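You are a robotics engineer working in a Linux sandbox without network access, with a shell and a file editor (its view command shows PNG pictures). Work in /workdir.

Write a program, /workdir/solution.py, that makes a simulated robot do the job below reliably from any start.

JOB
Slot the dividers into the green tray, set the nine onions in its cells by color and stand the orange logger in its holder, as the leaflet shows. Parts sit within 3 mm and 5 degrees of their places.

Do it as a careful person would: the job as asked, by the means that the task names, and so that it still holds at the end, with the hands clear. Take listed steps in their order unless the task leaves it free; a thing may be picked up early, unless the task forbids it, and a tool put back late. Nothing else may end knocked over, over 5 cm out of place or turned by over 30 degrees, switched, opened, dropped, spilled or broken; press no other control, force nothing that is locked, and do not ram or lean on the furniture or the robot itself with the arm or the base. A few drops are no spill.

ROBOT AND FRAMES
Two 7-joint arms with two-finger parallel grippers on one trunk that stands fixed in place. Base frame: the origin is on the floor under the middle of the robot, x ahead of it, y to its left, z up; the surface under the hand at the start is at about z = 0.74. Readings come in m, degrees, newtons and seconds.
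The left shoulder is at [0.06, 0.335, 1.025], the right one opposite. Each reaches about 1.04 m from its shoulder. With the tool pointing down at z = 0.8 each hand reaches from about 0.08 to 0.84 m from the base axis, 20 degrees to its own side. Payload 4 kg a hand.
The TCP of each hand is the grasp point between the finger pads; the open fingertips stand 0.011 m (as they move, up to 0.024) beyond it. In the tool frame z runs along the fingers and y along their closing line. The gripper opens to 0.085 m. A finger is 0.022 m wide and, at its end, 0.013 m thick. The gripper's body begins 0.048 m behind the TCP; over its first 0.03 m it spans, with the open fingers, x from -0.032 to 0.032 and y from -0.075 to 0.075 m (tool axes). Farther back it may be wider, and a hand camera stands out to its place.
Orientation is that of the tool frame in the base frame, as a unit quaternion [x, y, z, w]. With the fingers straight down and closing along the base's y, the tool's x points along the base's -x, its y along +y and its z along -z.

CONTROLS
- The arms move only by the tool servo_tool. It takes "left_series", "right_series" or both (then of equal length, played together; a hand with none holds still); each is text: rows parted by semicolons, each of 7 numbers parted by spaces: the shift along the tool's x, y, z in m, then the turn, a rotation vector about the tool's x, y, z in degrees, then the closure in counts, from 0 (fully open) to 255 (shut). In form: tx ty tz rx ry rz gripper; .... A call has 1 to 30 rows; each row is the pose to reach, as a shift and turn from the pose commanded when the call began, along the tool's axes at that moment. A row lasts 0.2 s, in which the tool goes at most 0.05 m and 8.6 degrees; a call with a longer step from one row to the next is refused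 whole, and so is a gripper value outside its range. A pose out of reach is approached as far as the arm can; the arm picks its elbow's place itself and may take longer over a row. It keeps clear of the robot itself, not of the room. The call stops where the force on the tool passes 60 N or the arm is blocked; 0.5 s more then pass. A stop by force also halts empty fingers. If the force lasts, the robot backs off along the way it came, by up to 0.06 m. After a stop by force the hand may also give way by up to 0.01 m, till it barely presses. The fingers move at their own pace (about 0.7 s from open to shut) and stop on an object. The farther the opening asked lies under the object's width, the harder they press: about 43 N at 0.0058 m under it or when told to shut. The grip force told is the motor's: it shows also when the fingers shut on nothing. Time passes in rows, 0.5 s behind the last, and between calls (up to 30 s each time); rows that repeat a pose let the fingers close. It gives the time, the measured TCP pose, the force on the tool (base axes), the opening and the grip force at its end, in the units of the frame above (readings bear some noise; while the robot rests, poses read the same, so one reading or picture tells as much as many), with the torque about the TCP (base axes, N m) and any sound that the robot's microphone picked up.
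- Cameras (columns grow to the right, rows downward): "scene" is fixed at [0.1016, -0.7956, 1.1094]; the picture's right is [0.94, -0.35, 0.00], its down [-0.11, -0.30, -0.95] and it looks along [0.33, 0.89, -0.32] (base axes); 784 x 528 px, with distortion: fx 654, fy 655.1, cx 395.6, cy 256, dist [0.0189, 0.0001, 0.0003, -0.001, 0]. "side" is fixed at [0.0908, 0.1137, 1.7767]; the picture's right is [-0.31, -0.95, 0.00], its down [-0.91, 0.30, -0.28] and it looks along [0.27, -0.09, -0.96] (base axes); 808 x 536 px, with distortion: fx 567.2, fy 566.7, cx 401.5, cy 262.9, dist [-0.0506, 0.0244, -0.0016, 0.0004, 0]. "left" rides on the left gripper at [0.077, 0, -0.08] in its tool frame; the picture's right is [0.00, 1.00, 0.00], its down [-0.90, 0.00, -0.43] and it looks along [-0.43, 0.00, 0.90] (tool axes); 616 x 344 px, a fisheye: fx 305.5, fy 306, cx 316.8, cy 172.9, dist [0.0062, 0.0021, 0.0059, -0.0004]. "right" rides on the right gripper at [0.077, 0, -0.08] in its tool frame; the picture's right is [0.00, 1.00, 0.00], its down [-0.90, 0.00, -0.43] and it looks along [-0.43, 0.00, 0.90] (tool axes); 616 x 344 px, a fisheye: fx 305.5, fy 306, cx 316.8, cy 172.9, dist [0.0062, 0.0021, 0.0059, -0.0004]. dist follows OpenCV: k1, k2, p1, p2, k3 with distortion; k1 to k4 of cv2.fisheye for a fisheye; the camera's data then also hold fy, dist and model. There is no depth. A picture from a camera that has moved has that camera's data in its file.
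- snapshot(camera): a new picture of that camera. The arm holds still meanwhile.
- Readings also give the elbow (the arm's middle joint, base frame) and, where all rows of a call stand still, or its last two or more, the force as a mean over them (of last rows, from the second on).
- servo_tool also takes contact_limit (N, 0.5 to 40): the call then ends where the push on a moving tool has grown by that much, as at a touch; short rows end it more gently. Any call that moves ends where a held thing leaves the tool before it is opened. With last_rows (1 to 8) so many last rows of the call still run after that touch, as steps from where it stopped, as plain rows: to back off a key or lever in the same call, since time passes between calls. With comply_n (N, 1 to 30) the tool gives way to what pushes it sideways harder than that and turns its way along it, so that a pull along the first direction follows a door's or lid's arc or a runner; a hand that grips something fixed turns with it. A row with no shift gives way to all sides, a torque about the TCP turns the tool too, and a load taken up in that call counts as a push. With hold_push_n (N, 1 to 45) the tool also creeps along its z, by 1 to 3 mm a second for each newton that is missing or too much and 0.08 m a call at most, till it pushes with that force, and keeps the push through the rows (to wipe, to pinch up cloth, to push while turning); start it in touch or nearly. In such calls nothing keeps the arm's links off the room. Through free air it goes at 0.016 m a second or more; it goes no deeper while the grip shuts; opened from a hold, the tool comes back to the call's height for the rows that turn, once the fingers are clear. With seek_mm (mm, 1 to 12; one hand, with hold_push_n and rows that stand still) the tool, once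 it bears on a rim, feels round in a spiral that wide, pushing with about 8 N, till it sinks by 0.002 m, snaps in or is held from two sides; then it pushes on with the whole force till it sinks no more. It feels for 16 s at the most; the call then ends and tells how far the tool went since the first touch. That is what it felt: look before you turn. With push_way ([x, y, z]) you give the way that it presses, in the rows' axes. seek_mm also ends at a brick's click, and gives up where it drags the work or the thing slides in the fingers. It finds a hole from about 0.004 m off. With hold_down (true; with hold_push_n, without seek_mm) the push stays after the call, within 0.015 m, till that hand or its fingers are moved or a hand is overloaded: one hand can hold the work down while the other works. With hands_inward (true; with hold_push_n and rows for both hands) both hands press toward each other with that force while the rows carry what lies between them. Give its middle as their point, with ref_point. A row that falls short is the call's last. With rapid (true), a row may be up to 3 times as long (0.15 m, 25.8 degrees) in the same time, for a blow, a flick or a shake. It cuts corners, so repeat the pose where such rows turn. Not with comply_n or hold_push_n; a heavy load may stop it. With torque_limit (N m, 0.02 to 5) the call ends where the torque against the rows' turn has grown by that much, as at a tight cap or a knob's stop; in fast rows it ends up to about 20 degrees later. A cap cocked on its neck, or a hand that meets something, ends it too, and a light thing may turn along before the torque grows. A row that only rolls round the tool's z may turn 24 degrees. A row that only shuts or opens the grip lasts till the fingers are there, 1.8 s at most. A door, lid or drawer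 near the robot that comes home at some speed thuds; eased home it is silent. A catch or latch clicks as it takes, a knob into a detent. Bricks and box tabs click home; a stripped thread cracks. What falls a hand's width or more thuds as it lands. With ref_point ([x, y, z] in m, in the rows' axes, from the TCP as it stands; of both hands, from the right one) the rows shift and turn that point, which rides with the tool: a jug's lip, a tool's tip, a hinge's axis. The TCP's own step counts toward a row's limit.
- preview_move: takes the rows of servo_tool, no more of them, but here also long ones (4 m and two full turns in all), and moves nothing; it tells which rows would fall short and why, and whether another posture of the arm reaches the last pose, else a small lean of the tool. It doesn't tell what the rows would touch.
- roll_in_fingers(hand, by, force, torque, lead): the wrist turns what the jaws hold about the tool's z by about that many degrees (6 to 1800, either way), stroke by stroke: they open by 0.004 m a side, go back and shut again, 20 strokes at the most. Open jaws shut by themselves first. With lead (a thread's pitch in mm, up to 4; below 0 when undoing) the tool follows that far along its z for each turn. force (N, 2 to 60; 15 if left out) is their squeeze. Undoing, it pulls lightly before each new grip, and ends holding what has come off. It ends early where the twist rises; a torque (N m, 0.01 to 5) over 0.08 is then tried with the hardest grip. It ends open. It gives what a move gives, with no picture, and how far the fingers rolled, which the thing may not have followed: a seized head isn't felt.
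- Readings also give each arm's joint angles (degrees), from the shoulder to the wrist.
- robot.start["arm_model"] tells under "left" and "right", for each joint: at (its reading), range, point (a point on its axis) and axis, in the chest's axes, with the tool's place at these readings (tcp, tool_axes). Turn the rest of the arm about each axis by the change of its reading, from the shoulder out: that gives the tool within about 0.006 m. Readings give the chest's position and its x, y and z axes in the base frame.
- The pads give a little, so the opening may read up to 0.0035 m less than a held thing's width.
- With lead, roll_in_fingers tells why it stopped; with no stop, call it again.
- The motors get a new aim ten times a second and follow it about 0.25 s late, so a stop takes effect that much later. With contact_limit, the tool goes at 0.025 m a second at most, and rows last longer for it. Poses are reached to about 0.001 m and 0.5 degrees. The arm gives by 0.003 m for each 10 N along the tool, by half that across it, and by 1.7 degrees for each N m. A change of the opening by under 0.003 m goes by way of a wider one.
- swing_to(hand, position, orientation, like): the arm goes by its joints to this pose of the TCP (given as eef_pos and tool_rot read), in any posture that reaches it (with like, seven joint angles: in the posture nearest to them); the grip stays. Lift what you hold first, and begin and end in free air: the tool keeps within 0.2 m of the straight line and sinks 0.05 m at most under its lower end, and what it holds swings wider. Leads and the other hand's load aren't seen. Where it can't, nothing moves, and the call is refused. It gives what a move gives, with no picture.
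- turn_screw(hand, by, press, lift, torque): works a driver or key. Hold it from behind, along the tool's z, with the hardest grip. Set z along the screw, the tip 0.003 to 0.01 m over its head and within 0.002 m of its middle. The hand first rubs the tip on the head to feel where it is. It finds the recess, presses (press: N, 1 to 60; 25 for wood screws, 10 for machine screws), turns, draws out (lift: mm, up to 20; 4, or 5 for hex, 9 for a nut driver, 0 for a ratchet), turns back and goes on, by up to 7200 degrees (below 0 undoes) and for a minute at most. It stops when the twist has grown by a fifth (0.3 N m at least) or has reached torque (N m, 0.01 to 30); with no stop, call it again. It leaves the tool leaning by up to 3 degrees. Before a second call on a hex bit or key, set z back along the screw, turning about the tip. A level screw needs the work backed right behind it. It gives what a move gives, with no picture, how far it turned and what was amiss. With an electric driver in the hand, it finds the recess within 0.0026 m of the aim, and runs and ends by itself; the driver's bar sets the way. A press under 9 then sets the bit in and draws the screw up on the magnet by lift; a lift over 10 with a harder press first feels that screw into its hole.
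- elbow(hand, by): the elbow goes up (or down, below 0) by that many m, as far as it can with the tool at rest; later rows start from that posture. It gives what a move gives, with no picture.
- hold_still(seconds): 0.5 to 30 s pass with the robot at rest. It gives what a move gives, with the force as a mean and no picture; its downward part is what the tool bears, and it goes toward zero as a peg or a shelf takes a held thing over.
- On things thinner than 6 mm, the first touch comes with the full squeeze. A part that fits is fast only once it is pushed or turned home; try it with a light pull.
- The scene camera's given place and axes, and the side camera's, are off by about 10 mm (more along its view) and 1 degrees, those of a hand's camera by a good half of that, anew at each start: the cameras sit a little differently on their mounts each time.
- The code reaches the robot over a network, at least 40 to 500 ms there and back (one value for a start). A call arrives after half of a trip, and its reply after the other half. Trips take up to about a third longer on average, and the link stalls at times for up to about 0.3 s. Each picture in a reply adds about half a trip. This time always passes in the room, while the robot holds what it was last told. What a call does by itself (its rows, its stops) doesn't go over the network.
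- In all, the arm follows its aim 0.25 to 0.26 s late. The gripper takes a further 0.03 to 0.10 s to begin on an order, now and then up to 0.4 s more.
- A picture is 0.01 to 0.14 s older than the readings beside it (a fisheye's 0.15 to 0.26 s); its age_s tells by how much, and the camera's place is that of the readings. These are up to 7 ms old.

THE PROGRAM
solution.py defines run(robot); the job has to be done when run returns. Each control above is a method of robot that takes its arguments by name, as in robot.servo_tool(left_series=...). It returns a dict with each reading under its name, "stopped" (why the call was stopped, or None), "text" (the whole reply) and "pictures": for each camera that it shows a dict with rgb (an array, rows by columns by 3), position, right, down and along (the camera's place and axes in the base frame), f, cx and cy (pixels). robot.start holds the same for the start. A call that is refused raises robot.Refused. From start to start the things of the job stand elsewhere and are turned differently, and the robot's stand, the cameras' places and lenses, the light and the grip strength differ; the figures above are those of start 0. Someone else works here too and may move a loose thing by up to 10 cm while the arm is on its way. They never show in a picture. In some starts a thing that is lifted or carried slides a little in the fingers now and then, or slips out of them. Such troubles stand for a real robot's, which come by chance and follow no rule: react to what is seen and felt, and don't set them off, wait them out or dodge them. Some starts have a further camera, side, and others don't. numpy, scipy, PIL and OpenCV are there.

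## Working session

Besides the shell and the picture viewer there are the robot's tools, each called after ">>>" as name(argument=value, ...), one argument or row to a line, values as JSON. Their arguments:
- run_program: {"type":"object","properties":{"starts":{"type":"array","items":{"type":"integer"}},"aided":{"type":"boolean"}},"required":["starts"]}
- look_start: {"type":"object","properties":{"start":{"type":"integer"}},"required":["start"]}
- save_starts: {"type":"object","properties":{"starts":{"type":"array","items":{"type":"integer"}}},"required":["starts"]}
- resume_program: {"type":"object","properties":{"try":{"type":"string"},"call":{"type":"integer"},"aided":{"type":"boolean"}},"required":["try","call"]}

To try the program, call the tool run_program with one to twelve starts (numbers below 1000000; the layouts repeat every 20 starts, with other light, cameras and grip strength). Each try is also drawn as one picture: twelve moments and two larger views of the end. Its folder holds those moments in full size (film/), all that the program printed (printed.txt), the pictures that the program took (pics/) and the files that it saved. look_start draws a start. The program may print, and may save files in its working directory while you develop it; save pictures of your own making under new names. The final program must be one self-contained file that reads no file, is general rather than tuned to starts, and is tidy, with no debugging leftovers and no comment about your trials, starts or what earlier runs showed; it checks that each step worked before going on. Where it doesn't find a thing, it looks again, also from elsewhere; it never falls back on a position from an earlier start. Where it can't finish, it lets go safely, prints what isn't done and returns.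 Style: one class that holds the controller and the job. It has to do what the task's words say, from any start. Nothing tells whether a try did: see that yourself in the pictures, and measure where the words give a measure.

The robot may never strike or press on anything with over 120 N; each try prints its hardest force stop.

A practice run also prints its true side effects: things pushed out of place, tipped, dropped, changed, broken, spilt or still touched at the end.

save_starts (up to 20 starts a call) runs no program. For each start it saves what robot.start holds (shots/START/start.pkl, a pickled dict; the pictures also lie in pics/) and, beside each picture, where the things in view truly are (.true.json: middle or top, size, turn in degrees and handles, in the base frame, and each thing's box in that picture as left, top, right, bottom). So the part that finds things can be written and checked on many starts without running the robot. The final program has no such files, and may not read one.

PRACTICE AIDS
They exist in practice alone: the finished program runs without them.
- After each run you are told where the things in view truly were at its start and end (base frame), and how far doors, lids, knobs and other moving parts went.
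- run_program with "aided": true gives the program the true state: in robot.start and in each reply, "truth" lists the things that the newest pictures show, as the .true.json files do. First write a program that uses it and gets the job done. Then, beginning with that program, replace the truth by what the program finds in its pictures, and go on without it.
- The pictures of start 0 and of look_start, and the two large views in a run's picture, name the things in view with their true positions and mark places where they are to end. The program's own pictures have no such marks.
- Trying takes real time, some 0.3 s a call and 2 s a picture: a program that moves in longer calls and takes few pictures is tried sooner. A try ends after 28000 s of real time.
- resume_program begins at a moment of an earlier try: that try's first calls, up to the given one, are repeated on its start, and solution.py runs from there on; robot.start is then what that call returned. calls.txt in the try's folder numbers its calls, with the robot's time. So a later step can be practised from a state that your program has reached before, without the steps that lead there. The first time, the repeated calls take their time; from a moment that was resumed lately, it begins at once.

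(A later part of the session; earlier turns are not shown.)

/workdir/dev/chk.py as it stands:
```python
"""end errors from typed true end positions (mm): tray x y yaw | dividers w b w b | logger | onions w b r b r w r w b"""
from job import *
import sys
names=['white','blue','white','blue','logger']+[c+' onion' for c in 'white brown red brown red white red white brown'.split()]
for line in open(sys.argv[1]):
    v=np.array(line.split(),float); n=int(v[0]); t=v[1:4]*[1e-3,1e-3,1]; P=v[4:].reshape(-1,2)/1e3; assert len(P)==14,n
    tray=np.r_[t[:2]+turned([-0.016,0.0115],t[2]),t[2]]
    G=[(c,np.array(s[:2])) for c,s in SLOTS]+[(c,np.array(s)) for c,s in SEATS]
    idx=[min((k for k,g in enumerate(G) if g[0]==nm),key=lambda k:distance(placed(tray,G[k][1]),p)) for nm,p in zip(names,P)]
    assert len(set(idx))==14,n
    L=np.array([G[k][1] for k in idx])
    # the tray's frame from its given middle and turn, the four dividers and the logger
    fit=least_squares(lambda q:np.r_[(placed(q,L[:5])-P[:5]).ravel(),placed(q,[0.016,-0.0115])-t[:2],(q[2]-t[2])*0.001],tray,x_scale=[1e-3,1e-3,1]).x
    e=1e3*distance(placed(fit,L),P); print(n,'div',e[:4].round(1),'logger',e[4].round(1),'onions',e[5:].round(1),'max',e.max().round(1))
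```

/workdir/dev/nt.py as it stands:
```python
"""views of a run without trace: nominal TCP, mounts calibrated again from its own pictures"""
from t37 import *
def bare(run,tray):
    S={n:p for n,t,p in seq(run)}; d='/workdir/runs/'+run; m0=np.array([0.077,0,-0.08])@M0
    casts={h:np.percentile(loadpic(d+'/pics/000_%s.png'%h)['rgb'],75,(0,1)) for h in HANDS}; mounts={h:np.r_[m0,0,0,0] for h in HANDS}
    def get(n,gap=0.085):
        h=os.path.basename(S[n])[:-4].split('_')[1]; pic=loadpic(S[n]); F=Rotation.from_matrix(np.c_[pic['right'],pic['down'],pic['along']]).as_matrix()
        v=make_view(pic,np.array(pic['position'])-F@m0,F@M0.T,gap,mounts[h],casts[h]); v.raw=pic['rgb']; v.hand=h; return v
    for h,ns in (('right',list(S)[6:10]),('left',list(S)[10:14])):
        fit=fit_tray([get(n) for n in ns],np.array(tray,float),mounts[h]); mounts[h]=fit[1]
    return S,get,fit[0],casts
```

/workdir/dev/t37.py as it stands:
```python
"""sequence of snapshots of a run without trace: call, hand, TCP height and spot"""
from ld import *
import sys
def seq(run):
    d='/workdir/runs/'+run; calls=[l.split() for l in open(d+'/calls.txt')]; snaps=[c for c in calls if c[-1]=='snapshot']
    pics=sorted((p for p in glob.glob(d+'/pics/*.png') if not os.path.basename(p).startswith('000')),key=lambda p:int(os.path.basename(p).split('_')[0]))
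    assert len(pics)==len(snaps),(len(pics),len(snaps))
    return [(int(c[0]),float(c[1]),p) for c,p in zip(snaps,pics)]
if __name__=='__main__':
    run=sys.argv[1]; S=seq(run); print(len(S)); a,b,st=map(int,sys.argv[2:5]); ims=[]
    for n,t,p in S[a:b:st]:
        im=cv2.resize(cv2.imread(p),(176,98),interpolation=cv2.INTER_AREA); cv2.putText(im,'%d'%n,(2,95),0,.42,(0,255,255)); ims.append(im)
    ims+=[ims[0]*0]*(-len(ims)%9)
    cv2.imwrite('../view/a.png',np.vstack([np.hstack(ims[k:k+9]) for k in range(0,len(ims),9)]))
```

View /workdir/view/s717b.png

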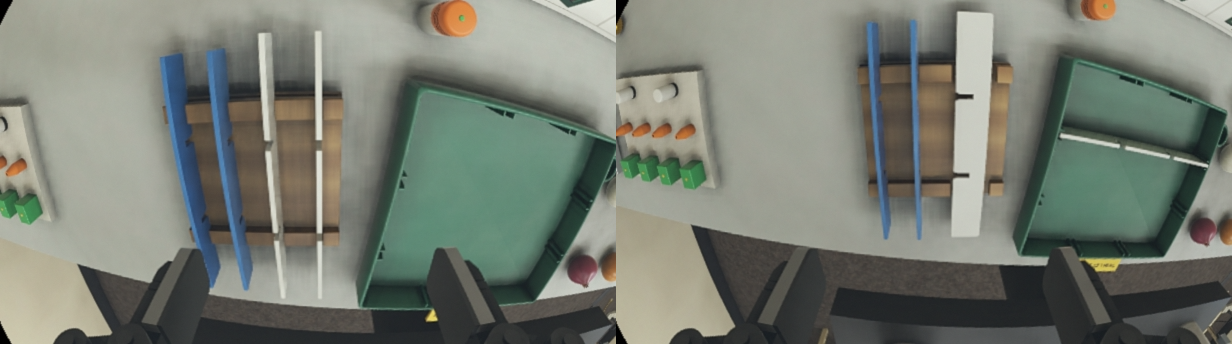

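```bash
cd /workdir; cmp solution.py dev/job_v9.py && echo final; grep -nE "open\(|pickle|truth|import (os|sys|time)" solution.py; grep -n "^class\|#" solution.py | cut -c1-130; wc -l solution.py
```

```text
final
29:# How far the notches are from a divider's middle, and whether they open up or down.
31:# Where a divider's top edge begins (1) or ends (-1). White ends may not show on the table, so its notches serve.
34:# How far the rack's slots are apart, and how far a divider in one may seem turned against another.
41:# The trays printed on the leaflet: across it, up its slope, half their width and half their height.
45:# How far an onion may seem off its place when it has just been set, and at later looks.
47:# The slots and the cup hold their things closer than these can be measured.
49:# How far a divider that is home may feel off the height of the rim.
51:# The sideways force, in newtons, that tells of a finger leaning on something.
58:# The second to the sixth joint in the plain posture, which leaves every joint travel to spare.
60:# How high and how far from the leaflet the hand has to be for a change of posture.
64:# How much wider than a flat divider the fingers open, in the open and in a tight spot.
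66:# Where the left hand holds a fallen divider's middle for the right hand to turn it.
72:# The yaws in the tray's frame that put the fingers in the corners of a cell.
74:# The hand and wrist as balls: x, y, z in the tool's axes, and radius.
78:# How far a half open hand stays within these balls.
80:# The corners of the gripper's body, the camera and the wrist that come nearest to the table.
85:# The leaflet's steps, with places in the tray: the dividers, the onions from the back row on, the logger.
92:# Hue, its tolerance and the least saturation, in pictures balanced on the table's grey.
753:class Job:
775:    # Moving
950:    # Looking
1053:    # Gripping
1168:    # Dividers
1434:    # Onions and logger
1580:    # The job
1655 solution.py
```

>>> run_program(
  starts=[1710,1731,1752,1773,1794,1815,1836,1857,1878,1899,1905,1922],
)

```text
start 1710: the program ran to its end; ended at 885 s after 437 calls; force stops 0; side effects: none; picture: runs/053_start1710/film.png
truly, at the start (base frame, m): trial tray middle [0.538, 0.129, 0.758], turned -91.0 degrees; white divider middle [0.5, 0.409, 0.766], turned 32.0 degrees; blue divider middle [0.462, 0.47, 0.766], turned 32.0 degrees; white divider middle [0.519, 0.378, 0.766], turned 32.0 degrees; blue divider middle [0.481, 0.44, 0.766], turned 32.0 degrees; humidity logger middle [0.701, 0.461, 0.769], turned 48.0 degrees; small white onion middle [0.474, -0.166, 0.761], turned -100.0 degrees; small brown onion middle [0.607, -0.23, 0.762], turned -72.0 degrees; small red onion middle [0.391, -0.066, 0.761], turned 143.0 degrees; small brown onion middle [0.597, -0.069, 0.762], turned 5.0 degrees; small red onion middle [0.358, -0.329, 0.761], turned 117.0 degrees; small white onion middle [0.633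, -0.148, 0.761], turned 92.0 degrees; small red onion middle [0.518, -0.275, 0.761], turned 44.0 degrees; small white onion middle [0.482, -0.066, 0.761], turned 143.0 degrees; small brown onion middle [0.388, -0.15, 0.762], turned 153.0 degrees; wooden comb stand middle [0.49, 0.424, 0.75], turned -58.0 degrees
truly, at the end (base frame, m): trial tray middle [0.54, 0.126, 0.758], turned -92.0 degrees; white divider middle [0.514, 0.142, 0.761], turned -92.0 degrees; blue divider middle [0.55, 0.102, 0.761], turned -2.0 degrees; white divider middle [0.589, 0.14, 0.761], turned -92.0 degrees; blue divider middle [0.553, 0.181, 0.761], turned -2.0 degrees; humidity logger middle [0.626, 0.001, 0.774], turned -12.0 degrees; small white onion middle [0.48, 0.224, 0.766], turned -93.0 degrees; small brown onion middle [0.477, 0.144, 0.767], turned -42.0 degrees; small red onion middle [0.626, 0.22, 0.766], turned -128.0 degrees; small brown onion middle [0.554, 0.221, 0.767], turned 2.0 degrees; small red onion middle [0.551, 0.142, 0.766], turned 156.0 degrees; small white onion middle [0.549, 0.061, 0.766], turned 112.0 degrees; small red onion middle [0.475, 0.064, 0.766], turned 73.0 degrees; small white onion middle [0.626, 0.139, 0.766], turned 140.0 degrees; small brown onion middle [0.622, 0.059, 0.767], turned 170.0 degrees; driver module middle [0.414, 0.671, 0.764], turned -90.0 degrees
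truly, parts that move: brown mailer left front ear turns from 90 (shut) to 0 (open) degrees: -0 at the start, -0 to -0 on the way, -0 at the end

start 1731: the program ran to its end; ended at 1004 s after 507 calls; force stops 0; side effects: none; picture: runs/053_start1731/film.png
truly, at the start (base frame, m): trial tray middle [0.416, 0.137, 0.758], turned -94.0 degrees; white divider middle [0.425, 0.394, 0.766], turned -20.0 degrees; blue divider middle [0.45, 0.462, 0.766], turned -20.0 degrees; white divider middle [0.412, 0.36, 0.766], turned -20.0 degrees; blue divider middle [0.437, 0.428, 0.766], turned -20.0 degrees; humidity logger middle [0.693, 0.285, 0.769], turned 164.0 degrees; small white onion middle [0.444, -0.246, 0.761], turned -77.0 degrees; small brown onion middle [0.554, -0.245, 0.762], turned -69.0 degrees; small red onion middle [0.351, -0.071, 0.761], turned 149.0 degrees; small brown onion middle [0.527, -0.059, 0.762], turned 31.0 degrees; small red onion middle [0.335, -0.293, 0.761], turned -151.0 degrees; small white onion middle [0.531, -0.138, 0.761], turned 159.0 degrees; small red onion middle [0.5, -0.365, 0.761], turned 81.0 degrees; small white onion middle [0.437, -0.079, 0.761], turned 160.0 degrees; small brown onion middle [0.36, -0.181, 0.762], turned 171.0 degrees; wooden comb stand middle [0.431, 0.411, 0.75], turned -110.0 degrees
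truly, at the end (base frame, m): trial tray middle [0.417, 0.134, 0.758], turned -95.0 degrees; white divider middle [0.392, 0.152, 0.761], turned -95.0 degrees; blue divider middle [0.426, 0.108, 0.761], turned -5.0 degrees; white divider middle [0.466, 0.145, 0.761], turned -95.0 degrees; blue divider middle [0.432, 0.188, 0.761], turned -5.0 degrees; humidity logger middle [0.496, 0.005, 0.774], turned -176.0 degrees; small white onion middle [0.362, 0.235, 0.766], turned -52.0 degrees; small brown onion middle [0.436, 0.23, 0.767], turned -21.0 degrees; small red onion middle [0.509, 0.221, 0.766], turned 153.0 degrees; small brown onion middle [0.497, 0.064, 0.767], turned 7.0 degrees; small red onion middle [0.348, 0.075, 0.766], turned -124.0 degrees; small white onion middle [0.503, 0.142, 0.766], turned 165.0 degrees; small red onion middle [0.429, 0.15, 0.766], turned 117.0 degrees; small white onion middle [0.423, 0.069, 0.766], turned 165.0 degrees; small brown onion middle [0.355, 0.154, 0.767], turned 176.0 degrees; driver module middle [0.364, 0.671, 0.764], turned -90.0 degrees
truly, parts that move: brown mailer left inner wall turns from 90 (shut) to 0 (open) degrees: 0 at the start, 0 to 0 on the way, 0 at the end
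A step failed: the brown onion is off its place.
A step failed: the brown onion could not be set down on the table.

start 1752: the program ran to its end; ended at 934 s after 481 calls; force stops 0; side effects: none; picture: runs/053_start1752/film.png
truly, at the start (base frame, m): trial tray middle [0.45, 0.041, 0.758], turned -88.0 degrees; white divider middle [0.473, 0.293, 0.766], turned 7.0 degrees; blue divider middle [0.464, 0.364, 0.766], turned 7.0 degrees; white divider middle [0.477, 0.257, 0.766], turned 7.0 degrees; blue divider middle [0.469, 0.329, 0.766], turned 7.0 degrees; humidity logger middle [0.651, 0.166, 0.769], turned 119.0 degrees; small white onion middle [0.426, -0.266, 0.761], turned 3.0 degrees; small brown onion middle [0.609, -0.229, 0.762], turned -98.0 degrees; small red onion middle [0.31, -0.156, 0.761], turned -42.0 degrees; small brown onion middle [0.557, -0.148, 0.762], turned -4.0 degrees; small red onion middle [0.495, -0.469, 0.761], turned -75.0 degrees; small white onion middle [0.516, -0.304, 0.761], turned 166.0 degrees; small red onion middle [0.436, -0.353, 0.761], turned -25.0 degrees; small white onion middle [0.404, -0.19, 0.761], turned 151.0 degrees; small brown onion middle [0.348, -0.272, 0.762], turned 65.0 degrees; wooden comb stand middle [0.471, 0.311, 0.75], turned -83.0 degrees
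truly, at the end (base frame, m): trial tray middle [0.452, 0.035, 0.758], turned -88.0 degrees; white divider middle [0.426, 0.049, 0.761], turned -88.0 degrees; blue divider middle [0.464, 0.011, 0.761], turned 2.0 degrees; white divider middle [0.5, 0.052, 0.761], turned -88.0 degrees; blue divider middle [0.461, 0.091, 0.761], turned 2.0 degrees; humidity logger middle [0.546, -0.083, 0.774], turned 120.0 degrees; small white onion middle [0.537, 0.054, 0.766], turned 27.0 degrees; small brown onion middle [0.389, 0.048, 0.767], turned -95.0 degrees; small red onion middle [0.462, 0.05, 0.766], turned -39.0 degrees; small brown onion middle [0.46, 0.13, 0.767], turned -11.0 degrees; small red onion middle [0.535, 0.134, 0.766], turned -12.0 degrees; small white onion middle [0.466, -0.03, 0.766], turned -150.0 degrees; small red onion middle [0.392, -0.033, 0.766], turned 18.0 degrees; small white onion middle [0.386, 0.127, 0.766], turned 76.0 degrees; small brown onion middle [0.54, -0.026, 0.767], turned 85.0 degrees; driver module middle [0.364, 0.571, 0.764], turned -90.0 degrees
truly, parts that move: brown mailer left inner wall turns from 90 (shut) to 0 (open) degrees: 0 at the start, 0 to 0 on the way, 0 at the end
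A step failed: the white onion is off its place.

start 1773: the program ran to its end; ended at 1208 s after 538 calls; force stops 0; side effects: none; picture: runs/053_start1773/film.png
truly, at the start (base frame, m): trial tray middle [0.461, 0.096, 0.758], turned -94.0 degrees; white divider middle [0.53, 0.356, 0.766], turned 3.0 degrees; blue divider middle [0.526, 0.427, 0.766], turned 3.0 degrees; white divider middle [0.532, 0.32, 0.766], turned 3.0 degrees; blue divider middle [0.528, 0.391, 0.766], turned 3.0 degrees; humidity logger middle [0.77, 0.325, 0.769], turned -180.0 degrees; small white onion middle [0.405, -0.192, 0.761], turned 68.0 degrees; small brown onion middle [0.521, -0.279, 0.762], turned -108.0 degrees; small red onion middle [0.325, -0.146, 0.761], turned 150.0 degrees; small brown onion middle [0.558, -0.124, 0.762], turned -4.0 degrees; small red onion middle [0.31, -0.311, 0.761], turned 99.0 degrees; small white onion middle [0.534, -0.205, 0.761], turned -108.0 degrees; small red onion middle [0.412, -0.273, 0.761], turned -169.0 degrees; small white onion middle [0.409, -0.099, 0.761], turned 132.0 degrees; small brown onion middle [0.324, -0.231, 0.762], turned 64.0 degrees; wooden comb stand middle [0.529, 0.374, 0.75], turned -87.0 degrees
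truly, at the end (base frame, m): trial tray middle [0.464, 0.093, 0.758], turned -94.0 degrees; white divider middle [0.513, 0.104, 0.761], turned -94.0 degrees; blue divider middle [0.473, 0.067, 0.761], turned -4.0 degrees; white divider middle [0.439, 0.11, 0.761], turned -94.0 degrees; blue divider middle [0.479, 0.147, 0.761], turned -4.0 degrees; humidity logger middle [0.544, -0.035, 0.774], turned 10.0 degrees; small white onion middle [0.408, 0.193, 0.766], turned -14.0 degrees; small brown onion middle [0.544, 0.021, 0.767], turned -103.0 degrees; small red onion middle [0.396, 0.033, 0.766], turned 146.0 degrees; small brown onion middle [0.403, 0.114, 0.767], turned -8.0 degrees; small red onion middle [0.555, 0.181, 0.766], turned 123.0 degrees; small white onion middle [0.55, 0.102, 0.766], turned -121.0 degrees; small red onion middle [0.475, 0.107, 0.766], turned -143.0 degrees; small white onion middle [0.469, 0.027, 0.766], turned 136.0 degrees; small brown onion middle [0.482, 0.188, 0.767], turned 81.0 degrees; driver module middle [0.364, 0.621, 0.764], turned -90.0 degrees
truly, parts that move: brown mailer left inner wall turns from 90 (shut) to 0 (open) degrees: 0 at the start, 0 to 0 on the way, 0 at the end
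A step failed: the white divider slipped out of the fingers.
A step failed: the white onion is off its place.

start 1794: the program ran to its end; ended at 1066 s after 510 calls; force stops 0; side effects: none; picture: runs/053_start1794/film.png
truly, at the start (base frame, m): trial tray middle [0.41, 0.088, 0.758], turned 79.0 degrees; white divider middle [0.42, 0.369, 0.766], turned -21.0 degrees; blue divider middle [0.446, 0.436, 0.766], turned -21.0 degrees; white divider middle [0.407, 0.336, 0.766], turned -21.0 degrees; blue divider middle [0.433, 0.403, 0.766], turned -21.0 degrees; humidity logger middle [0.627, 0.257, 0.769], turned 131.0 degrees; small white onion middle [0.414, -0.192, 0.761], turned -98.0 degrees; small brown onion middle [0.476, -0.302, 0.762], turned -70.0 degrees; small red onion middle [0.32, -0.117, 0.761], turned 132.0 degrees; small brown onion middle [0.525, -0.123, 0.762], turned 12.0 degrees; small red onion middle [0.358, -0.285, 0.761], turned 60.0 degrees; small white onion middle [0.501, -0.203, 0.761], turned 162.0 degrees; small red onion middle [0.337, -0.399, 0.761], turned -125.0 degrees; small white onion middle [0.438, -0.119, 0.761], turned 137.0 degrees; small brown onion middle [0.341, -0.204, 0.762], turned -80.0 degrees; leaflet middle [0.67, -0.02, 0.873], turned -90.0 degrees
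truly, at the end (base frame, m): trial tray middle [0.413, 0.085, 0.758], turned 80.0 degrees; white divider middle [0.363, 0.078, 0.761], turned -100.0 degrees; blue divider middle [0.407, 0.111, 0.761], turned -10.0 degrees; white divider middle [0.435, 0.065, 0.761], turned -100.0 degrees; blue divider middle [0.392, 0.032, 0.761], turned -10.0 degrees; humidity logger middle [0.346, 0.221, 0.774], turned 2.0 degrees; small white onion middle [0.326, 0.086, 0.766], turned -29.0 degrees; small brown onion middle [0.473, 0.059, 0.767], turned -30.0 degrees; small red onion middle [0.311, 0.006, 0.766], turned 141.0 degrees; small brown onion middle [0.341, 0.164, 0.767], turned 110.0 degrees; small red onion middle [0.486, 0.138, 0.766], turned 179.0 degrees; small white onion middle [0.457, -0.021, 0.766], turned 143.0 degrees; small red onion middle [0.399, 0.071, 0.766], turned -85.0 degrees; small white onion middle [0.414, 0.151, 0.766], turned 135.0 degrees; small brown onion middle [0.385, -0.007, 0.767], turned -80.0 degrees; driver module middle [0.364, 0.621, 0.764], turned -90.0 degrees
truly, parts that move: brown mailer left inner wall turns from 90 (shut) to 0 (open) degrees: 0 at the start, 0 to 0 on the way, 0 at the end
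A step failed: the blue divider would not go into its slot.

start 1815: the program ran to its end; ended at 887 s after 444 calls; force stops 0; side effects: none; picture: runs/053_start1815/film.png
truly, at the start (base frame, m): trial tray middle [0.442, 0.135, 0.758], turned 171.0 degrees; white divider middle [0.454, 0.39, 0.766], turned -3.0 degrees; blue divider middle [0.458, 0.461, 0.766], turned -3.0 degrees; white divider middle [0.452, 0.354, 0.766], turned -3.0 degrees; blue divider middle [0.456, 0.426, 0.766], turned -3.0 degrees; humidity logger middle [0.677, 0.467, 0.769], turned -82.0 degrees; small white onion middle [0.451, -0.164, 0.761], turned -7.0 degrees; small brown onion middle [0.524, -0.277, 0.762], turned -104.0 degrees; small red onion middle [0.356, -0.081, 0.761], turned 11.0 degrees; small brown onion middle [0.61, -0.06, 0.762], turned 7.0 degrees; small red onion middle [0.485, -0.373, 0.761], turned -10.0 degrees; small white onion middle [0.541, -0.145, 0.761], turned 25.0 degrees; small red onion middle [0.437, -0.295, 0.761], turned -42.0 degrees; small white onion middle [0.461, -0.048, 0.761], turned 86.0 degrees; small brown onion middle [0.295, -0.202, 0.762], turned -139.0 degrees; wooden comb stand middle [0.455, 0.408, 0.75], turned -93.0 degrees
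truly, at the end (base frame, m): trial tray middle [0.446, 0.131, 0.758], turned 171.0 degrees; white divider middle [0.454, 0.082, 0.761], turned -9.0 degrees; blue divider middle [0.421, 0.124, 0.761], turned -99.0 degrees; white divider middle [0.466, 0.155, 0.761], turned -9.0 degrees; blue divider middle [0.5, 0.112, 0.761], turned -99.0 degrees; humidity logger middle [0.312, 0.061, 0.774], turned 148.0 degrees; small white onion middle [0.549, 0.179, 0.766], turned -14.0 degrees; small brown onion middle [0.539, 0.106, 0.767], turned -74.0 degrees; small red onion middle [0.528, 0.031, 0.766], turned 2.0 degrees; small brown onion middle [0.37, 0.057, 0.767], turned -11.0 degrees; small red onion middle [0.394, 0.204, 0.766], turned 41.0 degrees; small white onion middle [0.448, 0.044, 0.766], turned 7.0 degrees; small red onion middle [0.459, 0.119, 0.766], turned -12.0 degrees; small white onion middle [0.381, 0.131, 0.766], turned 88.0 degrees; small brown onion middle [0.472, 0.191, 0.767], turned -127.0 degrees; driver module middle [0.364, 0.671, 0.764], turned -90.0 degrees
truly, parts that move: brown mailer left inner wall turns from 90 (shut) to 0 (open) degrees: 0 at the start, 0 to 0 on the way, 0 at the end

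start 1836: the program ran to its end; ended at 1132 s after 518 calls; force stops 0; side effects: none; picture: runs/053_start1836/film.png
truly, at the start (base frame, m): trial tray middle [0.504, 0.124, 0.758], turned -1.0 degrees; white divider middle [0.452, 0.355, 0.766], turned -13.0 degrees; blue divider middle [0.468, 0.425, 0.766], turned -13.0 degrees; white divider middle [0.444, 0.32, 0.766], turned -13.0 degrees; blue divider middle [0.46, 0.39, 0.766], turned -13.0 degrees; humidity logger middle [0.598, 0.311, 0.769], turned -174.0 degrees; small white onion middle [0.461, -0.154, 0.761], turned -177.0 degrees; small brown onion middle [0.528, -0.319, 0.762], turned -88.0 degrees; small red onion middle [0.36, -0.053, 0.761], turned 141.0 degrees; small brown onion middle [0.565, -0.118, 0.762], turned 4.0 degrees; small red onion middle [0.336, -0.285, 0.761], turned 92.0 degrees; small white onion middle [0.539, -0.197, 0.761], turned -124.0 degrees; small red onion middle [0.449, -0.31, 0.761], turned 51.0 degrees; small white onion middle [0.529, -0.051, 0.761], turned 1.0 degrees; small brown onion middle [0.36, -0.202, 0.762], turned 50.0 degrees; wooden comb stand middle [0.456, 0.373, 0.75], turned -103.0 degrees
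truly, at the end (base frame, m): trial tray middle [0.508, 0.119, 0.758], turned -1.0 degrees; white divider middle [0.492, 0.167, 0.761], turned -1.0 degrees; blue divider middle [0.532, 0.13, 0.761], turned -91.0 degrees; white divider middle [0.492, 0.094, 0.761], turned -1.0 degrees; blue divider middle [0.452, 0.131, 0.761], turned -91.0 degrees; humidity logger middle [0.63, 0.207, 0.774], turned 167.0 degrees; small white onion middle [0.493, 0.205, 0.766], turned -176.0 degrees; small brown onion middle [0.412, 0.132, 0.767], turned -40.0 degrees; small red onion middle [0.491, 0.13, 0.766], turned 141.0 degrees; small brown onion middle [0.493, 0.057, 0.767], turned -79.0 degrees; small red onion middle [0.571, 0.057, 0.766], turned 130.0 degrees; small white onion middle [0.411, 0.059, 0.766], turned -95.0 degrees; small red onion middle [0.412, 0.206, 0.766], turned 99.0 degrees; small white onion middle [0.571, 0.13, 0.766], turned -9.0 degrees; small brown onion middle [0.573, 0.204, 0.767], turned 61.0 degrees; driver module middle [0.364, 0.621, 0.764], turned -90.0 degrees
truly, parts that move: brown mailer left inner wall turns from 90 (shut) to 0 (open) degrees: 0 at the start, 0 to 0 on the way, 0 at the end
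A step failed: the brown onion is off its place.

start 1857: the program ran to its end; ended at 980 s after 489 calls; force stops 0; side effects: none; picture: runs/053_start1857/film.png
truly, at the start (base frame, m): trial tray middle [0.45, 0.075, 0.758], turned -91.0 degrees; white divider middle [0.484, 0.305, 0.766], turned 6.0 degrees; blue divider middle [0.476, 0.376, 0.766], turned 6.0 degrees; white divider middle [0.488, 0.269, 0.766], turned 6.0 degrees; blue divider middle [0.48, 0.34, 0.766], turned 6.0 degrees; humidity logger middle [0.627, 0.196, 0.769], turned -143.0 degrees; small white onion middle [0.474, -0.236, 0.761], turned -122.0 degrees; small brown onion middle [0.564, -0.295, 0.762], turned -104.0 degrees; small red onion middle [0.383, -0.118, 0.761], turned 157.0 degrees; small brown onion middle [0.589, -0.116, 0.762], turned -13.0 degrees; small red onion middle [0.367, -0.298, 0.761], turned -99.0 degrees; small white onion middle [0.642, -0.21, 0.761], turned 172.0 degrees; small red onion middle [0.447, -0.374, 0.761], turned -83.0 degrees; small white onion middle [0.509, -0.112, 0.761], turned 157.0 degrees; small brown onion middle [0.381, -0.208, 0.762], turned -55.0 degrees; wooden comb stand middle [0.482, 0.323, 0.75], turned -84.0 degrees
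truly, at the end (base frame, m): trial tray middle [0.453, 0.07, 0.758], turned -91.0 degrees; white divider middle [0.502, 0.084, 0.761], turned -91.0 degrees; blue divider middle [0.464, 0.045, 0.761], turned -1.0 degrees; white divider middle [0.427, 0.086, 0.761], turned -91.0 degrees; blue divider middle [0.465, 0.125, 0.761], turned -1.0 degrees; humidity logger middle [0.54, -0.054, 0.774], turned -165.0 degrees; small white onion middle [0.461, 0.005, 0.766], turned -92.0 degrees; small brown onion middle [0.391, 0.086, 0.767], turned -64.0 degrees; small red onion middle [0.539, 0.162, 0.766], turned 164.0 degrees; small brown onion middle [0.466, 0.166, 0.767], turned -23.0 degrees; small red onion middle [0.389, 0.007, 0.766], turned -69.0 degrees; small white onion middle [0.54, 0.083, 0.766], turned 123.0 degrees; small red onion middle [0.464, 0.086, 0.766], turned -32.0 degrees; small white onion middle [0.392, 0.165, 0.766], turned 167.0 degrees; small brown onion middle [0.537, 0.003, 0.767], turned -37.0 degrees; driver module middle [0.414, 0.621, 0.764], turned -90.0 degrees
truly, parts that move: brown mailer left inner wall turns from 90 (shut) to 0 (open) degrees: 0 at the start, 0 to 0 on the way, 0 at the end
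A step failed: the white divider slipped out of the fingers.

start 1878: the program ran to its end; ended at 1110 s after 501 calls; force stops 0; side effects: none; picture: runs/053_start1878/film.png
truly, at the start (base frame, m): trial tray middle [0.418, 0.05, 0.758], turned 172.0 degrees; white divider middle [0.377, 0.281, 0.766], turned 19.0 degrees; blue divider middle [0.354, 0.349, 0.766], turned 19.0 degrees; white divider middle [0.388, 0.247, 0.766], turned 19.0 degrees; blue divider middle [0.365, 0.315, 0.766], turned 19.0 degrees; humidity logger middle [0.543, 0.287, 0.769], turned -103.0 degrees; small white onion middle [0.37, -0.278, 0.761], turned -120.0 degrees; small brown onion middle [0.594, -0.314, 0.762], turned -76.0 degrees; small red onion middle [0.287, -0.193, 0.761], turned 139.0 degrees; small brown onion middle [0.544, -0.167, 0.762], turned -12.0 degrees; small red onion middle [0.259, -0.397, 0.761], turned 161.0 degrees; small white onion middle [0.517, -0.268, 0.761], turned 143.0 degrees; small red onion middle [0.39, -0.358, 0.761], turned 163.0 degrees; small white onion middle [0.41, -0.156, 0.761], turned 157.0 degrees; small brown onion middle [0.279, -0.278, 0.762], turned -122.0 degrees; leaflet middle [0.708, 0.17, 0.873], turned -85.0 degrees
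truly, at the end (base frame, m): trial tray middle [0.422, 0.045, 0.758], turned 172.0 degrees; white divider middle [0.431, -0.005, 0.761], turned -8.0 degrees; blue divider middle [0.396, 0.037, 0.761], turned -98.0 degrees; white divider middle [0.441, 0.068, 0.761], turned -8.0 degrees; blue divider middle [0.475, 0.026, 0.761], turned -98.0 degrees; humidity logger middle [0.289, -0.028, 0.774], turned -103.0 degrees; small white onion middle [0.356, 0.042, 0.766], turned 147.0 degrees; small brown onion middle [0.445, 0.106, 0.767], turned -35.0 degrees; small red onion middle [0.505, -0.053, 0.766], turned 153.0 degrees; small brown onion middle [0.347, -0.031, 0.767], turned -19.0 degrees; small red onion middle [0.366, 0.115, 0.766], turned 175.0 degrees; small white onion middle [0.525, 0.094, 0.766], turned 174.0 degrees; small red onion middle [0.435, 0.03, 0.766], turned -156.0 degrees; small white onion middle [0.425, -0.042, 0.766], turned 151.0 degrees; small brown onion middle [0.516, 0.02, 0.767], turned -109.0 degrees; air nozzle middle [0.369, 0.571, 0.763], turned 180.0 degrees
truly, parts that move: brown mailer left inner wall turns from 90 (shut) to 0 (open) degrees: 0 at the start, 0 to 0 on the way, 0 at the end
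A step failed: the white onion is off its place.

start 1899: the program ran to its end; ended at 883 s after 440 calls; force stops 0; side effects: none; picture: runs/053_start1899/film.png
truly, at the start (base frame, m): trial tray middle [0.521, 0.001, 0.758], turned -94.0 degrees; white divider middle [0.472, 0.227, 0.766], turned -6.0 degrees; blue divider middle [0.479, 0.299, 0.766], turned -6.0 degrees; white divider middle [0.468, 0.191, 0.766], turned -6.0 degrees; blue divider middle [0.476, 0.263, 0.766], turned -6.0 degrees; humidity logger middle [0.639, 0.264, 0.769], turned 74.0 degrees; small white onion middle [0.499, -0.368, 0.761], turned 19.0 degrees; small brown onion middle [0.615, -0.416, 0.762], turned -109.0 degrees; small red onion middle [0.38, -0.21, 0.761], turned 22.0 degrees; small brown onion middle [0.581, -0.212, 0.762], turned 22.0 degrees; small red onion middle [0.393, -0.47, 0.761], turned 41.0 degrees; small white onion middle [0.649, -0.304, 0.761], turned 162.0 degrees; small red onion middle [0.548, -0.503, 0.761], turned 120.0 degrees; small white onion middle [0.459, -0.216, 0.761], turned 133.0 degrees; small brown onion middle [0.39, -0.322, 0.762], turned 47.0 degrees; wooden comb stand middle [0.474, 0.245, 0.75], turned -96.0 degrees
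truly, at the end (base frame, m): trial tray middle [0.525, -0.001, 0.758], turned -94.0 degrees; white divider middle [0.574, 0.011, 0.761], turned -94.0 degrees; blue divider middle [0.534, -0.026, 0.761], turned -4.0 degrees; white divider middle [0.5, 0.016, 0.761], turned -94.0 degrees; blue divider middle [0.539, 0.053, 0.761], turned -4.0 degrees; humidity logger middle [0.605, -0.129, 0.774], turned 34.0 degrees; small white onion middle [0.531, -0.066, 0.766], turned 56.0 degrees; small brown onion middle [0.542, 0.093, 0.767], turned -61.0 degrees; small red onion middle [0.617, 0.09, 0.766], turned 37.0 degrees; small brown onion middle [0.605, -0.07, 0.767], turned 29.0 degrees; small red onion middle [0.456, -0.061, 0.766], turned 97.0 degrees; small white onion middle [0.467, 0.099, 0.766], turned -79.0 degrees; small red onion middle [0.537, 0.013, 0.766], turned 177.0 degrees; small white onion middle [0.61, 0.009, 0.766], turned 150.0 degrees; small brown onion middle [0.463, 0.02, 0.767], turned 84.0 degrees; driver module middle [0.414, 0.567, 0.764], turned -90.0 degrees
truly, parts that move: brown mailer left inner wall turns from 90 (shut) to 0 (open) degrees: 0 at the start, 0 to 0 on the way, 0 at the end

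start 1905: the program ran to its end; ended at 972 s after 502 calls; force stops 0; side effects: none; picture: runs/053_start1905/film.png
truly, at the start (base frame, m): trial tray middle [0.355, 0.16, 0.758], turned -87.0 degrees; white divider middle [0.347, 0.425, 0.766], turned -15.0 degrees; blue divider middle [0.366, 0.495, 0.766], turned -15.0 degrees; white divider middle [0.337, 0.39, 0.766], turned -15.0 degrees; blue divider middle [0.356, 0.46, 0.766], turned -15.0 degrees; humidity logger middle [0.517, 0.303, 0.769], turned -17.0 degrees; small white onion middle [0.39, -0.137, 0.761], turned -139.0 degrees; small brown onion middle [0.459, -0.283, 0.762], turned -126.0 degrees; small red onion middle [0.269, -0.075, 0.761], turned 150.0 degrees; small brown onion middle [0.452, -0.041, 0.762], turned 4.0 degrees; small red onion middle [0.285, -0.338, 0.761], turned 90.0 degrees; small white onion middle [0.548, -0.144, 0.761], turned 127.0 degrees; small red onion middle [0.359, -0.28, 0.761], turned -7.0 degrees; small white onion middle [0.357, -0.042, 0.761], turned -83.0 degrees; small brown onion middle [0.301, -0.208, 0.762], turned 74.0 degrees; leaflet middle [0.732, 0.26, 0.873], turned -101.0 degrees
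truly, at the end (base frame, m): trial tray middle [0.357, 0.155, 0.758], turned -87.0 degrees; white divider middle [0.404, 0.173, 0.761], turned -87.0 degrees; blue divider middle [0.369, 0.131, 0.761], turned 3.0 degrees; white divider middle [0.33, 0.17, 0.761], turned -87.0 degrees; blue divider middle [0.365, 0.211, 0.761], turned 3.0 degrees; humidity logger middle [0.452, 0.037, 0.774], turned -67.0 degrees; small white onion middle [0.441, 0.175, 0.766], turned -128.0 degrees; small brown onion middle [0.293, 0.167, 0.767], turned -92.0 degrees; small red onion middle [0.296, 0.087, 0.766], turned 172.0 degrees; small brown onion middle [0.446, 0.096, 0.767], turned 5.0 degrees; small red onion middle [0.366, 0.171, 0.766], turned 122.0 degrees; small white onion middle [0.29, 0.248, 0.766], turned 151.0 degrees; small red onion middle [0.438, 0.254, 0.766], turned 16.0 degrees; small white onion middle [0.369, 0.092, 0.766], turned -71.0 degrees; small brown onion middle [0.363, 0.251, 0.767], turned 105.0 degrees; brown mailer left inner wall middle [0.363, -0.556, 0.741], turned to 0.0 degrees (shut 90.0, open 0.0)
truly, parts that move: brown mailer left inner wall turns from 90 (shut) to 0 (open) degrees: 0 at the start, 0 to 0 on the way, 0 at the end
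A step failed: the red onion is off its place.

start 1922: the program ran to its end; ended at 978 s after 505 calls; force stops 0; side effects: none; picture: runs/053_start1922/film.png
truly, at the start (base frame, m): trial tray middle [0.49, 0.008, 0.758], turned 2.0 degrees; white divider middle [0.442, 0.329, 0.766], turned 36.0 degrees; blue divider middle [0.401, 0.388, 0.766], turned 36.0 degrees; white divider middle [0.463, 0.3, 0.766], turned 36.0 degrees; blue divider middle [0.422, 0.358, 0.766], turned 36.0 degrees; humidity logger middle [0.622, 0.28, 0.769], turned 180.0 degrees; small white onion middle [0.472, -0.252, 0.761], turned -107.0 degrees; small brown onion middle [0.539, -0.344, 0.762], turned -113.0 degrees; small red onion middle [0.292, -0.172, 0.761], turned 58.0 degrees; small brown onion middle [0.486, -0.169, 0.762], turned 16.0 degrees; small red onion middle [0.416, -0.427, 0.761], turned 159.0 degrees; small white onion middle [0.702, -0.23, 0.761], turned 124.0 degrees; small red onion middle [0.405, -0.332, 0.761], turned 64.0 degrees; small white onion middle [0.397, -0.205, 0.761], turned 3.0 degrees; small brown onion middle [0.328, -0.291, 0.762], turned -166.0 degrees; wooden comb stand middle [0.432, 0.344, 0.75], turned -54.0 degrees
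truly, at the end (base frame, m): trial tray middle [0.493, -0.001, 0.758], turned 3.0 degrees; white divider middle [0.474, 0.046, 0.761], turned 3.0 degrees; blue divider middle [0.516, 0.011, 0.761], turned -87.0 degrees; white divider middle [0.478, -0.028, 0.761], turned 3.0 degrees; blue divider middle [0.436, 0.007, 0.761], turned -87.0 degrees; humidity logger middle [0.609, 0.095, 0.774], turned -172.0 degrees; small white onion middle [0.473, 0.083, 0.766], turned -65.0 degrees; small brown onion middle [0.48, -0.064, 0.767], turned 38.0 degrees; small red onion middle [0.56, -0.06, 0.766], turned 80.0 degrees; small brown onion middle [0.552, 0.088, 0.767], turned -2.0 degrees; small red onion middle [0.391, 0.076, 0.766], turned -140.0 degrees; small white onion middle [0.557, 0.013, 0.766], turned 166.0 degrees; small red onion middle [0.476, 0.009, 0.766], turned 116.0 degrees; small white onion middle [0.401, -0.07, 0.766], turned 35.0 degrees; small brown onion middle [0.396, 0.004, 0.767], turned -124.0 degrees; driver module middle [0.364, 0.571, 0.764], turned -90.0 degrees
truly, parts that move: brown mailer left inner wall turns from 90 (shut) to 0 (open) degrees: 0 at the start, 0 to 0 on the way, 0 at the end
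A step failed: the brown onion is off its place.
```

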